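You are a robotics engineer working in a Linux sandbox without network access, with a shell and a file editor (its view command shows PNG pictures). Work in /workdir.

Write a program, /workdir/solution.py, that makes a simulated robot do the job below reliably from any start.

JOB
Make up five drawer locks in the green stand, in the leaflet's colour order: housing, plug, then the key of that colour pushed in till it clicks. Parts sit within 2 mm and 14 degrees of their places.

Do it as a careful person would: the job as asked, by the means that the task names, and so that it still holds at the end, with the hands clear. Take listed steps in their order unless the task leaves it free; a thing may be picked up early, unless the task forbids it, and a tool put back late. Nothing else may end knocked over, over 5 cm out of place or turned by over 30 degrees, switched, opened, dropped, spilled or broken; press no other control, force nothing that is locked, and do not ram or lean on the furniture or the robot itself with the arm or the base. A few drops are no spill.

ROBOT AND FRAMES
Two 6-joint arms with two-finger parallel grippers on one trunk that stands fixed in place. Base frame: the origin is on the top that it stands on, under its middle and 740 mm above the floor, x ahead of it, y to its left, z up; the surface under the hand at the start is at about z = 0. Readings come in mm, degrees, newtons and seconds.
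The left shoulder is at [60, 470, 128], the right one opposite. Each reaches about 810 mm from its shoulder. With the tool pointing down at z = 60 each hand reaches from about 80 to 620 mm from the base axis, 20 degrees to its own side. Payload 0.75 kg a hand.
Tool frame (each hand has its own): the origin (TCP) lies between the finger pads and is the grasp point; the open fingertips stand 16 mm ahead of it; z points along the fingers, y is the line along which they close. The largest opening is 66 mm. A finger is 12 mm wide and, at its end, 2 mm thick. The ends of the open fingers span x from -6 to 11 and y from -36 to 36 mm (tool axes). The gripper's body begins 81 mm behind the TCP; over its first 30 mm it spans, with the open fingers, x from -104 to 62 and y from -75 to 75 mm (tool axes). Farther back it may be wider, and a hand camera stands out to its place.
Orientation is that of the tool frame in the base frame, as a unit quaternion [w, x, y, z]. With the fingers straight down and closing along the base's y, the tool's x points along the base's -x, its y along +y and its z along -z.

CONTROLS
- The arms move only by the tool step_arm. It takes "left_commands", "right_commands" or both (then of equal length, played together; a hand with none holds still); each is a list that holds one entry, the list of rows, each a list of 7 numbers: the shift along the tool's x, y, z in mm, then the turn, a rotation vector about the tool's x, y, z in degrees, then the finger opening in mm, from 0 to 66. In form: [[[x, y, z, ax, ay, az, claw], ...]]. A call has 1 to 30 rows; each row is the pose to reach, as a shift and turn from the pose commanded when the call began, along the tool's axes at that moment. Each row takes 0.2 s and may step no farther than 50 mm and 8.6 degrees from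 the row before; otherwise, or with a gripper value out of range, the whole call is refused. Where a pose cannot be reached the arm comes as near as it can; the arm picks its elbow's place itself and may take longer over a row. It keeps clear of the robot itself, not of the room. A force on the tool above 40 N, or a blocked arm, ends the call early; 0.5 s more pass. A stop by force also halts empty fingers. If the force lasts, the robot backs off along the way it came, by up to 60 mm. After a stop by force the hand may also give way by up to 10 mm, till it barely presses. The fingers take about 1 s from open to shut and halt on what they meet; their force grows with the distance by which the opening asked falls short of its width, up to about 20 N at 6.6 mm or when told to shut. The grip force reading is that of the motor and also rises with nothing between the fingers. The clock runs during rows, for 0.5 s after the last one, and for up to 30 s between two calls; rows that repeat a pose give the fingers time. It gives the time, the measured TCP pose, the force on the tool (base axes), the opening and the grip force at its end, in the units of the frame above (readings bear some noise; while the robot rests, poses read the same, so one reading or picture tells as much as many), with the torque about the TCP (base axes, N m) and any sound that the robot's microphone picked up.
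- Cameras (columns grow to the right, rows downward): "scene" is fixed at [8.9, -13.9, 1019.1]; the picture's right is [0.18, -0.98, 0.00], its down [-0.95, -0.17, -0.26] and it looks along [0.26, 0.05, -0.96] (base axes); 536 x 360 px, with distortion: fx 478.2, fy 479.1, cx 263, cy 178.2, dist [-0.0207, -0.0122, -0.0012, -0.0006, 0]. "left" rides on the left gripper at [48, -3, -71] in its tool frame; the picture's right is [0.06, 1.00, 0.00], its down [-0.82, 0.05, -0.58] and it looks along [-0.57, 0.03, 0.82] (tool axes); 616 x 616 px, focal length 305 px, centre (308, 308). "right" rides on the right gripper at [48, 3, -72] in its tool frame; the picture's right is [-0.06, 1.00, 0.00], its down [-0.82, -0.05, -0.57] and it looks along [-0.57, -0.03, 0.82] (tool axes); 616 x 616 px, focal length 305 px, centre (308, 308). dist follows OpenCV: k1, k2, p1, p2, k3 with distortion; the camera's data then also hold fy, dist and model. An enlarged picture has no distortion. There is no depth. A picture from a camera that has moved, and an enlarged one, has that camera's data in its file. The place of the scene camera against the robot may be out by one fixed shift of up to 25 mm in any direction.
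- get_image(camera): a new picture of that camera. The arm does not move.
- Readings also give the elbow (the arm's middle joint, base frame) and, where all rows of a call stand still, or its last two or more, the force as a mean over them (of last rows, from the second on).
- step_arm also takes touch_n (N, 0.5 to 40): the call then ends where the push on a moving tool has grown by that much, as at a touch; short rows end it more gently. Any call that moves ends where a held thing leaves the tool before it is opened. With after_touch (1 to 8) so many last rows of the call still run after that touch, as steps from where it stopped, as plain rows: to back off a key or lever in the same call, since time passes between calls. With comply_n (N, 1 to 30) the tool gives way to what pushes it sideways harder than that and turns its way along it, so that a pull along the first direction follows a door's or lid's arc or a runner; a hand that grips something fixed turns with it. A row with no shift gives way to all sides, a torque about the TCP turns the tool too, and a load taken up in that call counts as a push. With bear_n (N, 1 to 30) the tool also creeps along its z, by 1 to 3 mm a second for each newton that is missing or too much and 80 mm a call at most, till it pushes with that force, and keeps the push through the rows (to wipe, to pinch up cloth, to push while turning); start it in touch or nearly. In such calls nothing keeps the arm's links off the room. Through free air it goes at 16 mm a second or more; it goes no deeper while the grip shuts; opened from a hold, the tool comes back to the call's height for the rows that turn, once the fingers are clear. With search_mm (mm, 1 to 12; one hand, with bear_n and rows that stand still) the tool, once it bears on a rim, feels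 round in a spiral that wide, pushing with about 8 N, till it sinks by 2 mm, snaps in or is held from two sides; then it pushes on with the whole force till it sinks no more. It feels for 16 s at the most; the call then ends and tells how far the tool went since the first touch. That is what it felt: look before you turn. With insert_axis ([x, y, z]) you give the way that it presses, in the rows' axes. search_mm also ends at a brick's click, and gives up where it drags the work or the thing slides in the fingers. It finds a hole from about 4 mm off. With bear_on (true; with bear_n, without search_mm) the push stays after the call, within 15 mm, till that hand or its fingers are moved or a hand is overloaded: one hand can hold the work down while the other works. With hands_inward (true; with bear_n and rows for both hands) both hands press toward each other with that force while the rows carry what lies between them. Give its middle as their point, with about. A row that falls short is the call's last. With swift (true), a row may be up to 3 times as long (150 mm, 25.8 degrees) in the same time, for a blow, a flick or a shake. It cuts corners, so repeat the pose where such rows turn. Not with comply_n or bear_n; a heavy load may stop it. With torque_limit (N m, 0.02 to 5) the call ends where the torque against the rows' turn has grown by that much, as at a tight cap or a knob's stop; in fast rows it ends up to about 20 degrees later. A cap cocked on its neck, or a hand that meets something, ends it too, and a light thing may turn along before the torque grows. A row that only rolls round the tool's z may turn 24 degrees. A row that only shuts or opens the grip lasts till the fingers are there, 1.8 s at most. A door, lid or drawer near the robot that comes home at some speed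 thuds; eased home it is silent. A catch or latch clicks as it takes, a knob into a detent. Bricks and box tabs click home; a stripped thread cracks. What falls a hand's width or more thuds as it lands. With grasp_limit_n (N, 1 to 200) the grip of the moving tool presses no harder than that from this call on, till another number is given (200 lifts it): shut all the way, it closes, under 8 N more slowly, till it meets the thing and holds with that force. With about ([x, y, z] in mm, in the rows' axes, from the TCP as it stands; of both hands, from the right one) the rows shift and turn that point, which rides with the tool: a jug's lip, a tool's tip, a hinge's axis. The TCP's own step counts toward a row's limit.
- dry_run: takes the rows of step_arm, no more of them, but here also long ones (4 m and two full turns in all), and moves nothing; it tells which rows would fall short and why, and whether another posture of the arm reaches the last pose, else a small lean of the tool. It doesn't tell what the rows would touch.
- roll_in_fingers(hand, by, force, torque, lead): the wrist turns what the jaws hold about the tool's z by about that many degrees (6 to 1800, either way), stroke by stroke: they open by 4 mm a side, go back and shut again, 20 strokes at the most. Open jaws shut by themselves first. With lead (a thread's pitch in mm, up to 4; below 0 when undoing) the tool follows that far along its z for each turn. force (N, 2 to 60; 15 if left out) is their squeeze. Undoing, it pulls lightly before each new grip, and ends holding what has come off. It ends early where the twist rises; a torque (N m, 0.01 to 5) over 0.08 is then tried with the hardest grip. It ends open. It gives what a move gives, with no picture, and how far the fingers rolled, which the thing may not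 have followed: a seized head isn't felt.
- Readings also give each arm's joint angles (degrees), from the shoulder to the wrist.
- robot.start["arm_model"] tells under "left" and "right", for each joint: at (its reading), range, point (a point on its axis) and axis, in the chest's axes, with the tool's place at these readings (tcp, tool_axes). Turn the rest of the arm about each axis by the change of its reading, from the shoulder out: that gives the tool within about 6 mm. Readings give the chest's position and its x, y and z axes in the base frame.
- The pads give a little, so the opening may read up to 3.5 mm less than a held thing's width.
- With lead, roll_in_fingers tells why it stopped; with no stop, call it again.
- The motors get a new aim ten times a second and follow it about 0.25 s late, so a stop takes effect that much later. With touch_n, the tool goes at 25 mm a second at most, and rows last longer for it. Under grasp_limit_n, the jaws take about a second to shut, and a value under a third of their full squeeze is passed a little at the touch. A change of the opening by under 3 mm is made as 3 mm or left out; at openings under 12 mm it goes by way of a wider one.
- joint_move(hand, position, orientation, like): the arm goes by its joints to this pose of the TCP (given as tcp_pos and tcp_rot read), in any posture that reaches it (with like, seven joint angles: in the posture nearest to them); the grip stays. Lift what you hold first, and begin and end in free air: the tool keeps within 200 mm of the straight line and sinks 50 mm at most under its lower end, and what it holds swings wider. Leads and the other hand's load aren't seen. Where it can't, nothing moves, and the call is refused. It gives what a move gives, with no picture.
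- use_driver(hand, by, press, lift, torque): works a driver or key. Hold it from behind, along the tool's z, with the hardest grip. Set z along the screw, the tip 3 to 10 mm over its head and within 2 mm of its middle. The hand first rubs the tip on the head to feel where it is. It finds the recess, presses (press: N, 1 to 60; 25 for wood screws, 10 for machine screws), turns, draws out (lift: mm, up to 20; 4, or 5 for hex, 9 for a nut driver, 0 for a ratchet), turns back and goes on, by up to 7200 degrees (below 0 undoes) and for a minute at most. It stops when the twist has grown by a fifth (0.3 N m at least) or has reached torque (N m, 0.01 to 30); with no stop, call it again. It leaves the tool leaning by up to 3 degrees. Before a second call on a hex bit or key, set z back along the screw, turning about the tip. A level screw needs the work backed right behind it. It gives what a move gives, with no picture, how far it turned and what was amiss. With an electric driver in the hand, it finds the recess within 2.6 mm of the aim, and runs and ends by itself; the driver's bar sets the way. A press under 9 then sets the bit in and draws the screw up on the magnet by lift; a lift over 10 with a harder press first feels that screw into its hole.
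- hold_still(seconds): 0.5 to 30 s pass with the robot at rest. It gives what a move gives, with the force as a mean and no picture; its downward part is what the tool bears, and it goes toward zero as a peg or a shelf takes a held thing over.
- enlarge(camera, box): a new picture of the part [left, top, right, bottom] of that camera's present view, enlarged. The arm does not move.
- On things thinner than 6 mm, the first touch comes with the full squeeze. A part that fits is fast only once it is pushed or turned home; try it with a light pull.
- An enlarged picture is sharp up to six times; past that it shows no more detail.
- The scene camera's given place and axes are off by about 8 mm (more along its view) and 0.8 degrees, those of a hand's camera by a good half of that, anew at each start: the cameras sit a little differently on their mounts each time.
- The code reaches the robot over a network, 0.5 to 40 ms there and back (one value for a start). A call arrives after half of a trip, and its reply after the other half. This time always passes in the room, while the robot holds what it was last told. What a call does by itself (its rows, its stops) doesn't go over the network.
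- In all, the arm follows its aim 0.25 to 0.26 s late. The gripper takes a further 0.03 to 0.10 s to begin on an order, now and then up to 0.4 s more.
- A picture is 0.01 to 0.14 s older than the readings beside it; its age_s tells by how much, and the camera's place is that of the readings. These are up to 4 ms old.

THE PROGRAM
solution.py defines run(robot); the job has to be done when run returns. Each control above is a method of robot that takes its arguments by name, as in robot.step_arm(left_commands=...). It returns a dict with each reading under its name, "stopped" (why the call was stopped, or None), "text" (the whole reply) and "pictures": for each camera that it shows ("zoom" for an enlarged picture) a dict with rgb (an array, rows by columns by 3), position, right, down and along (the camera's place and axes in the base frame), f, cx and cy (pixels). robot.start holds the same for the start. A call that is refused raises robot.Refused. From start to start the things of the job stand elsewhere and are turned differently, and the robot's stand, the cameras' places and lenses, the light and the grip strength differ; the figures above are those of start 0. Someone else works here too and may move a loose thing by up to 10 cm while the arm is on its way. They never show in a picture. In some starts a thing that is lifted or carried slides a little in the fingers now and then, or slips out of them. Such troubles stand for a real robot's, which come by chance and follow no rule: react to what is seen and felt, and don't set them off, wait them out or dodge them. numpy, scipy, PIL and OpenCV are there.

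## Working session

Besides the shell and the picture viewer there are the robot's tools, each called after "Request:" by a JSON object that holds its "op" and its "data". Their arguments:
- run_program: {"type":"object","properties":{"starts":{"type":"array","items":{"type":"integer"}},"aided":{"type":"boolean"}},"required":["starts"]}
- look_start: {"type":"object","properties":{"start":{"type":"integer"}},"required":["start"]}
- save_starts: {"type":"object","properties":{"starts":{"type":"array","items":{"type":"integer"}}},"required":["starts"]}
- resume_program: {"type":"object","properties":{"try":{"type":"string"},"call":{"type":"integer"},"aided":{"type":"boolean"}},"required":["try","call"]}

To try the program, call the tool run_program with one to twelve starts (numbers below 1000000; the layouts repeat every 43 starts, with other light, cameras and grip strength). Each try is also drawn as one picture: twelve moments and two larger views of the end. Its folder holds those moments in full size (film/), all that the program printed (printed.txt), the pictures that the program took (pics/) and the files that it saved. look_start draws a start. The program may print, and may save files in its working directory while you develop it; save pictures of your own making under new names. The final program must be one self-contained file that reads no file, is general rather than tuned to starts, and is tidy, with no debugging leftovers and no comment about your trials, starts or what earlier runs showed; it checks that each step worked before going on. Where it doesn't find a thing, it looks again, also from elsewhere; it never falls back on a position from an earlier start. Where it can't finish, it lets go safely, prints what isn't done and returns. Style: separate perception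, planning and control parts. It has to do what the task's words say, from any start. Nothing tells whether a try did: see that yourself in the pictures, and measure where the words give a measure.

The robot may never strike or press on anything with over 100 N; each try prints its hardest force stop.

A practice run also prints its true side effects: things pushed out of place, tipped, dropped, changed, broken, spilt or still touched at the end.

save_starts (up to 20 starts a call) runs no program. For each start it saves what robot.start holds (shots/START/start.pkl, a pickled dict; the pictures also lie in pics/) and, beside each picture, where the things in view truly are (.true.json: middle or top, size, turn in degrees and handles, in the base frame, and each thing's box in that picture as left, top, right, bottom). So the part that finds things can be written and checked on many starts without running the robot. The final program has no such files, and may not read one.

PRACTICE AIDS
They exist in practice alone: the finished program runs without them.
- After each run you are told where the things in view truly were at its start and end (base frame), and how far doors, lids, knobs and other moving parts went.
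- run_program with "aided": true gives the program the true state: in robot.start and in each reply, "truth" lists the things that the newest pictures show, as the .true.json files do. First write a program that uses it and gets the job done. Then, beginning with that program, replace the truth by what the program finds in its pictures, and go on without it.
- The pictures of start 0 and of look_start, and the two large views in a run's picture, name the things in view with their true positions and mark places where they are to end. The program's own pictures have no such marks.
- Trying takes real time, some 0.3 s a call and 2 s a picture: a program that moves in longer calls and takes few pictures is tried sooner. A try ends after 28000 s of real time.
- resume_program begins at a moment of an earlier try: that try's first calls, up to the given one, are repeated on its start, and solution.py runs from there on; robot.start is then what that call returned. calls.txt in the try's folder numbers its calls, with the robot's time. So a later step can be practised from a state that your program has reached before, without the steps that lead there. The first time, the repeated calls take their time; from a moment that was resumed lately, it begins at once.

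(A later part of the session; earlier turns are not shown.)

```bash
cd /workdir; cat dev/src/50_arm.py dev/src/60_scout.py
```

```text
# ---------------------------------------------------------------- control: one arm

# Degrees by which friction lets each joint trail its aim.
DEAD_BAND = np.array([0.12, 0.8, 0.48, 0.2, 0.25, 0.2])
WIDE, HARDEST_PUSH = 66.0, 32.0


class Mishap(Exception):
    """A step didn't work out; the job goes on from a fresh look."""


class Arm:
    """One arm with its gripper and camera. q are the motors' readings, q + offset the true joint angles."""

    def __init__(self, robot, side):
        self.robot, self.side = robot, side
        self.sign = 1 if side == "left" else -1
        self.chain = Chain(robot.start, side)
        self.claw, self.heard = WIDE, []
        self.lag, self.offset = np.zeros(6), np.zeros(6)
        self.read(robot.start)
        self.eye = Eye(self.chain.pose(self.q).inv() * View(robot.start["pictures"][side]).camera)

    @property
    def pose(self):
        return self.chain.pose(self.q + self.offset)

    @property
    def holding(self):
        return self.claw == 0 and self.width > 3

    def read(self, reply):
        w, x, y, z = reply[self.side + "_tcp_rot"]
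        read = Pose(reply[self.side + "_tcp_pos"], Rotation.from_quat([x, y, z, w]).as_matrix())
        q = np.array(reply[self.side + "_joint angles"])[JOINTS]
        tool, jac = self.chain.jacobian(q)
        self.q = q + np.linalg.solve(jac.T @ jac + np.eye(6), jac.T @ read.minus(tool))
        self.width = reply[self.side + "_grip_width"]
        self.force = np.array(reply[self.side + "_contact_force"])
        if reply.get("heard"):
            self.heard.append(str(reply["heard"]))

    def look(self, at=None, size=None, box=None):
        """A picture from the hand: the whole, or enlarged to a box of pixels or to so many mm round a point."""
        if at is not None:
            whole = View(self.robot.start["pictures"][self.side])
            whole.camera = self.pose * self.eye.pose
            half = int(np.clip(size / 2 * whole.scale(at), whole.size[0] / 12, whole.size[0] / 2))
            u, v = np.clip(whole.project(at), half, whole.size - half).astype(int).tolist()
            box = [u - half, v - half, u + half, v + half]
        if box is None:
            view = View(self.robot.get_image(camera=self.side)["pictures"][self.side])
        else:
            view = View(self.robot.enlarge(camera=self.side, box=box)["pictures"]["zoom"])
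        q = self.chain.solve(view.camera * self.eye.given.inv(), self.q)
        if q is not None:
            self.lag, self.q = self.lag + self.q - q, q
        tool = self.pose
        view.camera = tool * self.eye.pose
        for side in (1, -1):
            for corners in (FINGER_CORNERS, FINGER_ROOT):
                view.hide(tool(finger_points(corners, self.width, side)))
        margin = 2 * int(0.25 * view.scale(tool(FINGERTIP))) + 3
        view.hidden = cv2.dilate(view.hidden, np.ones((margin, margin), np.uint8))
        note(cam=view.camera, tool=tool, width=self.width, side=self.side)  #DBG
        return view

    def send(self, aims, claw=None, pressing=False):
        """Plays rows whose aims are given as motor angles. Unless it is pressing, what lag friction doesn't explain is sag."""
        self.claw = self.claw if claw is None else float(claw)
        steps = self.chain.pose(self.q + self.lag).inv() * self.chain.pose(np.array(aims))
        rows = np.c_[steps.p, turn_of(steps.R), np.full(len(aims), self.claw)].tolist()
        before, held = self.q, self.holding
        try:
            reply = self.robot.step_arm(**{self.side + "_commands": [rows]})
        except self.robot.Refused as refusal:
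            raise Mishap(f"the {self.side} arm refused a move: {refusal}") from refusal
        self.read(reply)
        moved = self.q - before
        trust = 0 if pressing else np.clip((np.abs(moved) - 0.1) / 3.0, 0, 1) * 0.7 + 0.3 * (np.abs(moved) > 0.1)
        self.lag = aims[-1] - self.q
        self.lag += trust * (np.sign(moved) * DEAD_BAND - self.lag)
        if reply["stopped"]:
            self.lag = np.zeros(6)
            raise Mishap(f"the {self.side} arm was stopped: {reply['stopped']}")
        if held and not self.holding:
            raise Mishap(f"the {self.side} hand holds nothing")

    def grip(self, opening):
        self.send([self.q + self.lag] * 3, opening)

    def relax(self):
        """Takes back the push that the arm has built up against something."""
        self.send([self.q] * 2)

    def follow(self, path, step=33.0, **options):
        """Moves along true joint angles, so many mm a row."""
        tools = self.chain.pose(path)
        turns = np.linalg.norm(turn_of(tools.R[1:] @ flipped(tools.R[:-1])), axis=1)
        rows = np.r_[0, np.maximum(np.linalg.norm(np.diff(tools.p, axis=0), axis=1) / step, turns / 6.0).cumsum()]
        at = np.linspace(0, rows[-1], max(2, int(np.ceil(rows[-1])) + 1))
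        path = np.stack([np.interp(at, rows, joint) for joint in np.transpose(path)], 1)
        for first in range(0, len(path) - 1, 28):
            lag, aims = self.lag.copy(), []
            piece = path[first:first + 29]
            for a, b in zip(piece, piece[1:]):
                way = np.sign(b - a) * (np.abs(b - a) > 0.02)
                lag += way * np.maximum(0.85 * DEAD_BAND - way * lag, 0)
                aims.append(b - self.offset + lag)
            self.send(aims + aims[-1:], **options)

    def go(self, *goals, **options):
        """Moves the tool in straight lines through some poses."""
        path, start = [self.q + self.offset], self.pose
        for goal in goals:
            gap = goal.minus(start)
            for t in np.linspace(0, 1, 2 + int(np.abs(gap).max() / 12))[1:]:
                path.append(self.chain.solve(start.nudged(gap * t), path[-1]))
                if path[-1] is None:
                    raise Mishap(f"the {self.side} arm can't reach that far")
            start = goal
        self.follow(np.array(path), **options)

    def settle(self, goal, tolerance, tries=3):
        """Corrects the small miss that friction leaves, seen from above."""
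        for _ in range(tries):
            if np.linalg.norm((goal.p - self.pose.p)[:2]) > tolerance:
                self.go(goal)

    def creep(self, goal, step, limit, steer=True, until=lambda: False):
        """Sinks step by step to the height of a pose, steering onto it or straight down.

        Tells whether it got there; it stops where it makes no headway though its push has grown by the limit in N.
        """
        free, short = None, 0.0
        for _ in range(60):
            here = self.pose
            gap = here.p[2] - goal.p[2]
            if gap < 0.5 or until():
                return True
            drop = min(step, max(gap, 1.0))
            astray = np.linalg.norm((goal.p - here.p)[:2]) > 0.25
            self.go(goal.shifted((gap - drop) * EZ) if steer and astray else here.shifted(-drop * EZ), pressing=True)
            headway = here.p[2] - self.pose.p[2]
            short += drop - headway
            note(creep=self.pose.minus(goal), force=self.force, short=short, free=free)  #DBG
            if free is None or headway > 0.6 * drop:
                free, short = self.force[2], 0.0
            if short > 2.5 and self.force[2] - free > limit or short > 2 * limit or np.linalg.norm(self.force) > HARDEST_PUSH:
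                break
        return until()

    def rise(self, height, **options):
        """Moves straight up, drawing in toward the shoulder where the arm would get too long."""
        tool = self.pose
        inward = unit((self.chain.points[1] - tool.p) * [1, 1, 0])
        goals = tool.shifted(height * EZ + np.outer(np.arange(0, 60, 4.0), inward))
        self.go(goals[np.argmax(self.chain.reach(goals)[:, 2] > 12)], **options)

    def swing(self, q, solids, load=None, claw=None):
        """Goes to a posture by a clear route; load are spheres in the tool frame that it carries."""
        if q is None or not np.all(np.isfinite(q)):
            raise Mishap(f"the {self.side} arm can't reach that far")
        spheres = hand_spheres(self.width if claw is None else max(claw, self.width))
        spheres = spheres if load is None else np.vstack([spheres, load])
        self.follow(route(self.chain, self.q + self.offset, q, spheres, solids), claw=claw)
        if np.linalg.norm(self.pose.p - self.chain.pose(q).p) > 20:
            raise Mishap(f"the {self.side} arm fell short")


# ---------------------------------------------------------------- control: looking round

SURVEY_TILES = [[left, 0, left + 250, 250] for left in (0, 183, 366)]

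# Views of the stand for calibration: mm along it from its middle, distance, and the hand's yaw and leans in degrees.
STAND_VIEWS = [(40, 230, 0, 15, 0), (80, 190, 60, 10, -10), (90, 180, -60, 15, 10), (60, 150, 0, 5, 15), (110, 150, 20, -15, -10),
               (20, 170, -20, 30, -5), (100, 130, 0, 10, 0)]


class Scout:
    """Takes the hands round to see things, and keeps the world up to date."""

    def __init__(self, robot):
        self.arms = [Arm(robot, "left"), Arm(robot, "right")]
        self.world = World([arm.chain.points[0] for arm in self.arms])
        self.busy = list(self.arms)
        self.stand, self.surveys = None, 0

    def park(self, arm):
        if arm in self.busy:
            arm.swing(arm.chain.reach(Pose((270, 480 * arm.sign, 240), DOWN)), self.world.solids(), claw=WIDE)
            self.busy.remove(arm)

    def use(self, arm):
        """Gets the other arm out of the way."""
        for other in self.arms:
            if other is not arm:
                self.park(other)
        self.busy = [arm]

    def view_from(self, target, distance, arms=None, **options):
        """Brings a hand to where its camera looks at a point; None if no hand gets there."""
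        arm, q = vantage(arms or self.arms, np.array(target, float), distance, self.world.solids(), **options)
        if arm is not None:
            self.use(arm)
            arm.swing(q, self.world.solids(), claw=WIDE)
        return arm

    def aim(self, arm, target, distance, yaw, inward, ahead):
        """Turns a hand's camera on a point, leaning farther inward where the arm needs that; tells whether it could."""
        sight = arm.eye.pose.R @ about(EX, 24.0) @ EZ
        for extra in (0, 10, 20, 30):
            R = turn([-arm.sign * (inward + extra), ahead, 0]) @ about(EZ, arm.sign * yaw) @ DOWN
            tool = Pose(target, R) * Pose(-arm.eye.pose.p - distance * sight)
            q = arm.chain.reach(tool)
            if q[2] > 25 and q[4] > 12 and tool.p[2] > 88:
                if arm_clearance(arm.chain, q[None], hand_spheres(WIDE), self.world.solids(), 20.0)[0] > 15:
                    arm.swing(q, self.world.solids())
                    return True
        return False

    def measure_eye(self, arm):
        for openings in ((24.0, WIDE), (36.0, 14.0, WIDE)):
            views, widths = [], []
            for opening in openings:
                arm.grip(opening)
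                view = arm.look(arm.pose((3, 0, 5)), 60) if opening < 30 else arm.look()
                view.camera, view.hidden[:] = arm.eye.given, 0
                views.append(view)
                widths.append(arm.width)
            eye = find_eye(views, widths)
            if eye is not None:
                arm.eye.measured = eye
                return
        raise Mishap(f"the {arm.side} camera doesn't show the fingers")

    def calibrate(self):
        """Finds the stand, and with it where the hands and their cameras truly are."""
        calibration = Calibration(self.arms)
        for arm in self.arms:
            self.use(arm)
            known = self.world.stand is not None
            guess = self.world.stand if known else upright(240, 0, STAND_TOP, -90)
            for k, (shift, distance, yaw) in enumerate([((0, 0, 0), 280, 0), ((-40, 30, 0), 320, 20), ((40, -30, 0), 320, -20)]):
                if self.aim(arm, guess.p + shift, distance, yaw, 25, 0):
                    if arm.eye.measured is arm.eye.given:
                        self.measure_eye(arm)
                    view = arm.look()
                    fit = search_stand(view, guess, 70 if known else 130)
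                    note(first=(arm.side, round(fit.score, 2), fit.count))  #DBG
                    if fit.score > 0.55 and fit.count > 150:
                        break
            else:
                raise Mishap(f"the {arm.side} hand doesn't find the stand")
            calibration.add(arm, view, fit)
            self.world.stand = calibration.stand
            for along, *place in STAND_VIEWS:
                if self.aim(arm, calibration.stand((-arm.sign * along, 0, 0)), *place):
                    view = arm.look()
                    fit = search_stand(view, calibration.stand, 18)
                    view.forget()
                    note(cal=(arm.side, round(fit.score, 2), fit.count, fit.pose.minus(calibration.stand)))  #DBG
                    if fit.score > 0.55:
                        calibration.add(arm, view, fit)
            calibration.revise()
            self.stand = self.world.stand = calibration.stand
        note(calibrated=calibration.state, scores=[round(s.score, 2) for s in calibration.sightings])  #DBG

    def study_leaflet(self):
        """Finds the leaflet and reads the colour order from it."""
        for across, distance in ((-80, 370), (-170, 330), (10, 350), (-120, 400)):
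            arm = self.view_from((520, across, 70), distance, side=(1, 0.05, -0.5))
            leaflet = arm and find_leaflet(arm.look())
            if leaflet is None:
                continue
            self.world.leaflet, bar = leaflet, leaflet(LEAFLET_BAR.p)
            arm = self.view_from(bar, 0.65 * distance, side=-leaflet.R[:, 2] - 0.4 * EZ)
            order = arm and read_leaflet(arm.look(bar, 190), leaflet)
            note(leaflet=leaflet, order=order)  #DBG
            if order:
                self.world.locks = [Lock(index, colour) for index, colour in enumerate(order)]
                return
        raise Mishap("the leaflet can't be read")

    def survey(self):
        """Looks over the whole table for the boards and the loose parts, each time from other places."""
        world, views = self.world, []
        shift, yaw = [((0, 0), 0), ((75, 120), 35), ((-60, -120), -35)][self.surveys % 3]
        self.surveys += 1
        world.stand = self.stand
        columns = (370, 30, -310) if self.arms[0] in self.busy else (-310, 30, 370)
        for k, y in enumerate(columns):
            for x in (135, 285, 435)[::(-1) ** k]:
                arm = self.view_from((x + shift[0], y + shift[1], 15), 290, yaw=yaw)
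                for box in SURVEY_TILES if arm else ():
                    views.append(arm.look(box=box))
                    note(tile=len(views))  #DBG
                    views[-1].hide(world.leaflet(rectangle(LEAFLET_HALF_WIDTH + 4, LEAFLET_HEIGHT / 2, 0, 30)[:, :3] + EY * (LEAFLET_HEIGHT / 2 - 3)))
        world.boards = find_boards(views)
        world.parts = sort_out(find_parts(views, world) + [part for part in world.parts if part.lock], world)
        note(surveyed=[(p.kind.name, p.colour, p.pose, p.support, 100) for p in world.parts], boards=world.boards, stand=world.stand)  #DBG

    def see_stand(self, view):
        """The stand's pose as a close view tells it."""
        stand = refit(view, bench_model(self.world.locks), self.stand, 2.5)
        if stand is None:
            raise Mishap("the stand isn't clear to see")
        return stand

    def inspect(self, arm, part):
        """Brings the world up to date round a part that a hand hovers over; gives the part as it is now seen."""
        world, view = self.world, arm.look(part.middle, 125)
        if part.lock:
            return self.judge(view, part.lock, part.kind)
        near = [solid.distance(part.middle[None])[0] < 45 for solid in world.supports()]
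        world.boards = [close and refit(view, board_model(board.p[2], 2.0), board, 4.0) or board for board, close in zip(world.boards, near)]
        world.boards = [Pose((*board.p[:2], np.round(old.top)), about(EZ, board.yaw)) for board, old in zip(world.boards, world.supports())]
        world.stand = any(near[-2:]) and refit(view, bench_model(world.locks), self.stand, 2.5) or self.stand
        others = [other for other in world.parts if other is not part]
        found = find_parts([view], world, [part] + [other for other in others if np.linalg.norm(other.middle - part.middle) < 70])
        world.parts = sort_out(found + [other for other in others if not any(clash(other, new) for new in found)], world, found)
        same = [new for new in found if new in world.parts and new.kind is part.kind and (new.kind is HOUSING or new.colour == part.colour)]
        note(inspected=part.pose, found=[(p.kind.name, p.colour, p.pose, p.support) for p in found])  #DBG
        if not same:
            raise Mishap(f"a {part.kind.name} is no longer where it was seen")
        return min(same, key=lambda new: np.linalg.norm(new.middle - part.middle))

    def judge(self, view, lock, kind):
        """Records whether a lock's part is home, from a view of it; gives the part if it is stuck on its way there."""
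        lock.parts[kind] = lock.seat(kind)
        stand = refit(view, bench_model(self.world.locks), self.stand, 2.5) or self.stand
        del lock.parts[kind]
        pose = find_in_lock(view, stand, lock, kind)
        self.world.parts = [part for part in self.world.parts if part.lock is not lock]
        if pose is None:
            raise Mishap(f"the {kind.name} isn't in the {lock.colour} lock")
        if pose.p[2] < kind.seat + SEAT_TOLERANCE:
            lock.parts[kind] = pose
            return None
        self.world.stand = stand
        self.world.parts.append(Part(kind, stand * pose, lock=lock))
        return self.world.parts[-1]

    def check(self, lock, kind):
        """Goes to look whether a lock's part is home, from a second side if the first doesn't show it."""
        seat = self.stand * lock.seat(kind)
        for side in (EX, -EX):
            arm = self.view_from(seat.p, 165, side=0.6 * side - EZ)
            try:
                return arm and self.judge(arm.look(seat.p, 140), lock, kind)
            except Mishap:
                continue
```

```bash
cd /workdir; cat dev/src/70_job.py; cat dev/build.py; cat dev/logwrap.py 2>/dev/null | head -80
```

```text
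# ---------------------------------------------------------------- control: handling the parts

# Shifts in mm, along the stand and across it, by which each new try at a hole differs from the measured place.
PECKS = [(0, 0), (0, 0), (0.45, 0), (-0.45, 0), (0, 0.6), (0, -0.6), (0.8, 0), (-0.8, 0), (0.4, 0.9), (-0.4, -0.9)]


class Carry:
    """One trip of one part: to its seat if the grasp allows that, else to a place where it can be taken better."""

    def __init__(self, scout, part, lock, shunned):
        self.scout, self.world = scout, scout.world
        self.part, self.kind, self.lock, self.shunned = part, part.kind, lock, shunned
        self.opening = self.kind.width + OPENING_MARGIN
        self.arm = self.plan = self.held = None
        self.entered = False

    def run(self):
        try:
            tool = self.hover()
            if tool is not None:
                self.take(tool)
                self.deliver()
        except Mishap:
            self.abandon()
            raise

    def hover(self):
        """Brings a hand over the part and settles on a grasp, in the light of what it sees from there."""
        for _ in range(4):
            self.plan = Plan(self.world, self.scout.arms, self.part, self.lock)
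            cost, arm, tool = self.plan.pick(self.arm, self.shunned)
            note(pick=tool, cost=cost, side=arm.side, part=self.part.pose, kind=self.kind.name)  #DBG
            if not np.isfinite(cost):
                if self.arm is not None:
                    break
                self.arm = self.scout.view_from(self.part.middle, 150)
                if self.arm is None:
                    break
            elif arm is self.arm and np.abs(tool.shifted(HOVER * EZ).minus(arm.pose)).max() < 22:
                return tool
            else:
                self.arm = arm
                self.scout.use(arm)
                arm.swing(arm.chain.reach(tool.shifted(HOVER * EZ)), self.world.solids(), claw=self.opening)
            self.part = self.scout.inspect(self.arm, self.part)
            if self.part is None:
                return None
        raise Mishap(f"no grasp fits a {self.kind.name}")

    def take(self, tool):
        arm, part, kind = self.arm, self.part, self.kind
        aside = self.plan.stand_off(arm, tool)
        arm.go(Pose(arm.pose.p, tool.R), tool.shifted(aside + 30 * EZ), claw=self.opening)
        if not arm.creep(tool.shifted(aside + 14 * EZ), 9, 6):
            raise Mishap(f"the way down to a {kind.name} is blocked")
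        pads = part.pose.inv()(tool(FINGERTIP - PAD_DEPTH * EZ))
        fit = locate(arm.look(part.middle, 70), kind, part.pose, (1.2, 1.5, 2, 4), seated=bool(part.lock) or kind is KEY and part.standing)
        note(second=fit.pose, shift=fit.pose(pads) - part.pose(pads), score=fit.score, count=fit.count)  #DBG
        if fit.score < 0.36:
            raise Mishap(f"a {kind.name} is no longer where it was seen")
        tool = tool.shifted(np.clip(fit.pose(pads) - part.pose(pads), [-5, -5, -2.5], [5, 5, 2.5]))
        self.shunned.append(tool.R)
        if not arm.creep(tool.shifted(aside + 0.3 * EZ), 5, 5) and arm.pose.p[2] > tool.p[2] + 3:
            raise Mishap(f"the way down to a {kind.name} is blocked")
        arm.settle(tool, 1.0)
        self.held = arm.pose.inv() * fit.pose
        note(grasp=arm.pose.minus(tool))  #DBG
        arm.grip(0)
        self.held = self.held.shifted(-self.held(pads)[1] * EY)
        if not kind.width - 9 < arm.width < kind.width + 4:
            raise Mishap(f"the fingers missed a {kind.name}")
        self.world.parts.remove(part)
        self.entered = kind is KEY and bool(part.lock) and (self.world.stand.inv() * fit.pose).p[2] < kind.seat + kind.entry - kind.lead
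        if not self.entered:
            arm.go(arm.pose.shifted(aside * (kind is not KEY) + 6 * EZ), arm.pose.shifted(aside * (kind is not KEY) + 25 * EZ), step=8)
            arm.rise(22)

    def look_at_held(self, centre=None, size=80):
        """Measures the part's pose in the fingers anew; gives the picture, with the part blanked out."""
        arm = self.arm
        view = arm.look((arm.pose * self.held)(self.kind.middle) if centre is None else centre, size)
        held = find_held(view, arm.pose, self.kind, self.held)
        if held is None:
            raise Mishap(f"the {self.kind.name} in the hand isn't clear to see")
        self.held = held
        view.hide((arm.pose * held)(self.kind.hull(1.5)))
        return view

    def bring(self, goal, height):
        """Carries the part to a height over a pose."""
        load = np.array([(*self.held(z * EZ), radius) for radius, top, bottom in self.kind.drums for z in np.linspace(top, bottom, 3)])
        self.arm.swing(self.arm.chain.reach((goal * self.held.inv()).shifted(height * EZ)), self.plan.solids, load)

    def deliver(self):
        if self.entered:
            return self.drive_home(self.world.stand * self.lock.seat(self.kind))
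        self.look_at_held()
        for _ in range(3):
            cost, goal, is_seat, planned = self.plan.place(self.arm, self.held)
            note(place=goal, cost=cost, is_seat=is_seat)  #DBG
            if not np.isfinite(cost):
                break
            before = self.held
            goal = goal * planned.inv() * before
            self.bring(goal, self.kind.entry + 22 if is_seat else 30)
            seat = self.measure(goal) if is_seat else self.look_at_held()
            if np.abs(self.held.minus(before)).max() < 6:
                return self.insert(seat) if is_seat else self.set_down(goal)
        raise Mishap(f"the {self.kind.name} sits badly in the fingers")

    def set_down(self, goal):
        arm, tool = self.arm, goal * self.held.inv()
        arm.go(tool.shifted(18 * EZ), tool.shifted(7 * EZ), step=8)
        arm.creep(tool.shifted(-4 * EZ), 2.0, 2.5, steer=False)
        note(down=arm.pose.minus(tool))  #DBG
        if arm.pose.p[2] > tool.p[2] + 5:
            raise Mishap(f"something is in the way of the {self.kind.name}")
        self.part.pose, self.part.lock = (arm.pose * self.held).shifted((tool.p[2] - arm.pose.p[2]) * EZ), None
        self.world.parts.append(self.part)
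        self.shunned.clear()
        self.let_go()

    def let_go(self):
        self.arm.relax()
        self.arm.grip(max(self.opening, self.arm.width + 9))
        self.arm.go(self.arm.pose.shifted(14 * EZ), step=7)
        self.arm.rise(HOVER - 12)

    def measure(self, seat):
        """Measures the part and the stand in one picture; gives the seat, turned like the one given."""
        tip = (self.arm.pose * self.held)(-self.kind.length * EZ)
        view = self.look_at_held((tip + seat(-self.kind.seat * EZ)) / 2 + 5 * EZ, 135)
        measured = self.scout.see_stand(view) * self.lock.seat(self.kind)
        return measured * upright(0, 0, 0, 180 * (measured.R[:, 0] @ seat.R[:, 0] < 0))

    def tool_for(self, seat, depth):
        """The tool's pose with the part's tip so deep in its lock; a tilt too small to matter is left as it is."""
        goal, now = seat.shifted((self.kind.entry - depth) * EZ), self.arm.pose * self.held
        if np.abs(goal.minus(now)[3:]).max() > 1.2:
            return goal * self.held.inv()
        tip = -self.kind.length * EZ
        return self.arm.pose.shifted(goal(tip) - now(tip))

    def insert(self, seat):
        """Feels for the hole with light pecks, measuring anew before each."""
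        arm, kind = self.arm, self.kind
        for dither in PECKS:
            arm.go(self.tool_for(seat, -10), self.tool_for(seat, -5.5), step=7)
            seat = self.measure(seat)
            aim = seat.shifted(self.world.stand.R @ [*dither, 0])
            arm.settle(self.tool_for(aim, -4), 0.35)
            tool = self.tool_for(aim, kind.lead + 1)
            arm.creep(tool, 2.0, 3.0)
            depth = kind.lead + 1 + tool.p[2] - arm.pose.p[2]
            note(peck=arm.pose.minus(tool), depth=depth, kind=kind.name)  #DBG
            if depth > kind.lead - 1:
                self.entered = True
                return self.drive_home(seat)
            arm.go(arm.pose.shifted((depth + 8) * EZ), step=7)
        raise Mishap(f"the {kind.name} doesn't go into the {self.lock.colour} lock")

    def drive_home(self, seat):
        """Takes a part that has entered its lock the rest of the way: a key till it clicks, the others till they can drop in."""
        arm, kind = self.arm, self.kind
        tool = arm.pose.shifted((seat.p - (arm.pose * self.held).p)[2] * EZ)
        if kind is KEY:
            arm.heard.clear()
            arm.creep(tool.shifted(5 * EZ), 6.0, 12, steer=False)
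            self.lock.clicked = arm.creep(tool.shifted(-7 * EZ), 2.5, 24, steer=False, until=lambda: bool(arm.heard)) and bool(arm.heard)
        else:
            arm.creep(tool.shifted((clear_of_floor(kind, tool, self.plan.seat_floor) + 0.3) * EZ), 4.0, 5, steer=False)
        note(driven=arm.pose.minus(tool), heard=list(arm.heard))  #DBG
        self.let_go()
        self.scout.judge(arm.look(seat.p, 135), self.lock, kind)

    def abandon(self):
        """Lets go where it does no harm, and lifts the hand clear."""
        arm = self.arm
        if arm is None:
            return
        if arm.holding and not self.entered and self.part not in self.world.parts:
            try:
                self.lay_aside()
            except Mishap as mishap:
                print(mishap)
        if arm.pose.p[2] < 130 or arm.claw == 0:
            self.let_go()

    def lay_aside(self):
        """Lowers what the hand holds onto a free place of the table, however it sits in the fingers."""
        arm = self.arm
        arm.rise(25)
        spots, room = free_spots(self.plan.solids)
        part = arm.pose * self.held
        goals = part.shifted(spots - [*part(self.kind.middle)[:2], part(self.kind.hull())[:, 2].min()])
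        tools = goals * self.held.inv()
        costs = arm.chain.strain(arm.chain.reach(tools.shifted(30 * EZ))) + 0.1 * np.linalg.norm(tools.p - arm.pose.p, axis=1) - room
        costs += 100 * ~np.isfinite(hold_costs(arm, self.kind, tools, 0.0, self.plan.solids, 20.0))
        tool = tools[costs.argmin()]
        self.bring(goals[costs.argmin()], 30)
        arm.creep(tool.shifted(-EZ * np.clip(tool(FINGERTIP)[2] - 3, 0, 15)), 4.0, 3, steer=False)


# ---------------------------------------------------------------- control: the job

TRIES = 9


class Job:
    def __init__(self, robot):
        self.scout = Scout(robot)
        self.world = self.scout.world

    def work(self):
        for step in (self.scout.calibrate, self.scout.study_leaflet, self.scout.survey):
            if not any(self.attempt(step) for _ in range(3)):
                return
        for _ in range(2):
            for stage, kind in enumerate(KINDS):
                for lock in self.world.locks:
                    if len(lock.parts) == stage:
                        self.fit(kind, lock)
            for lock in self.world.locks:
                if KEY in lock.parts:
                    self.attempt(self.scout.check, lock, KEY)
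            if not self.undone():
                return

    @staticmethod
    def attempt(step, *arguments):
        """Tells whether a step went through."""
        try:
            step(*arguments)
        except Mishap as mishap:
            print(mishap)
            note(mishap=str(mishap))  #DBG
            return False
        return True

    def choose(self, kind, lock):
        """The part for a lock: the one stuck in it, else the one of its colour, or the next housing from the left."""
        parts = [part for part in self.world.parts if part.kind is kind and part.lock in (None, lock) and (kind is HOUSING or part.colour == lock.colour)]
        return max(parts, key=lambda part: (bool(part.lock), part.support > FIRM_SUPPORT, part.middle[1]), default=None)

    def fit(self, kind, lock):
        shunned, part = [], None
        for _ in range(TRIES):
            part = part if part in self.world.parts else self.choose(kind, lock)
            carry = part and Carry(self.scout, part, lock, shunned)
            if carry and self.attempt(carry.run):
                part = carry.part
            else:
                if carry and carry.held is not None:
                    self.attempt(self.scout.check, lock, kind)
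                if kind not in lock.parts and not any(other.lock is lock for other in self.world.parts):
                    self.attempt(self.scout.survey)
            if kind in lock.parts:
                return

    def undone(self):
        if not self.world.locks:
            return ["all five locks"]
        return [f"the {kind.name} of the {lock.colour} lock" for lock in self.world.locks for kind in KINDS if kind not in lock.parts]

    def leave(self):
        for arm in self.scout.arms:
            self.attempt(self.scout.park, arm)
        print("Not done: " + ", ".join(self.undone()) if self.undone() else "All five locks are made up.")


def run(robot):
    job = Job(robot)
    try:
        job.work()
    finally:
        job.leave()
import sys,glob,re
final='--final' in sys.argv
extra=[a for a in sys.argv[1:] if a.endswith('.py')]
src=''.join(open(f).read() for f in sorted(glob.glob('dev/src/*.py')))
for f in extra: src+='\n'+open(f).read()
if final: src=''.join(l for l in src.splitlines(True) if not l.rstrip().endswith('#DBG'))
else: src+=open('dev/logwrap.py').read()
src=re.sub(r'\n{4,}','\n\n\n',src)
open('solution.py','w').write(src.rstrip()+'\n')
compile(src,'solution.py','exec')

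_LOG = []
def _plain(x):
    if isinstance(x, Pose): return ('POSE', x.p, x.R)
    if isinstance(x, (list, tuple)): return type(x)(_plain(a) for a in x)
    if isinstance(x, dict): return {k: _plain(a) for k, a in x.items()}
    return x
def note(**kw): _LOG.append(('note', _plain(kw), {'pictures': {}}))
class _Logged:
    def __init__(s, robot):
        s._r = robot; s.start = robot.start; s.Refused = robot.Refused; s.log = _LOG
        s._add('start', {}, robot.start)
    def _add(s, name, kw, r):
        o = {k: v for k, v in r.items() if k != 'pictures'}
        o['pictures'] = {c: {k: v for k, v in p.items() if k != 'rgb'} for c, p in r.get('pictures', {}).items()}
        s.log.append((name, kw, o))
    def __getattr__(s, name):
        f = getattr(s._r, name)
        def call(**kw):
            try:
                r = f(**kw)
            except s.Refused as e:
                s.log.append((name, kw, {'refused': str(e), 'pictures': {}})); raise
            s._add(name, kw, r); return r
        return call
_run = run
def run(robot):
    import pickle
    del _LOG[:]
    try:
        _run(_Logged(robot))
    finally:
        pickle.dump(_LOG, open('log.pkl', 'wb'))
```

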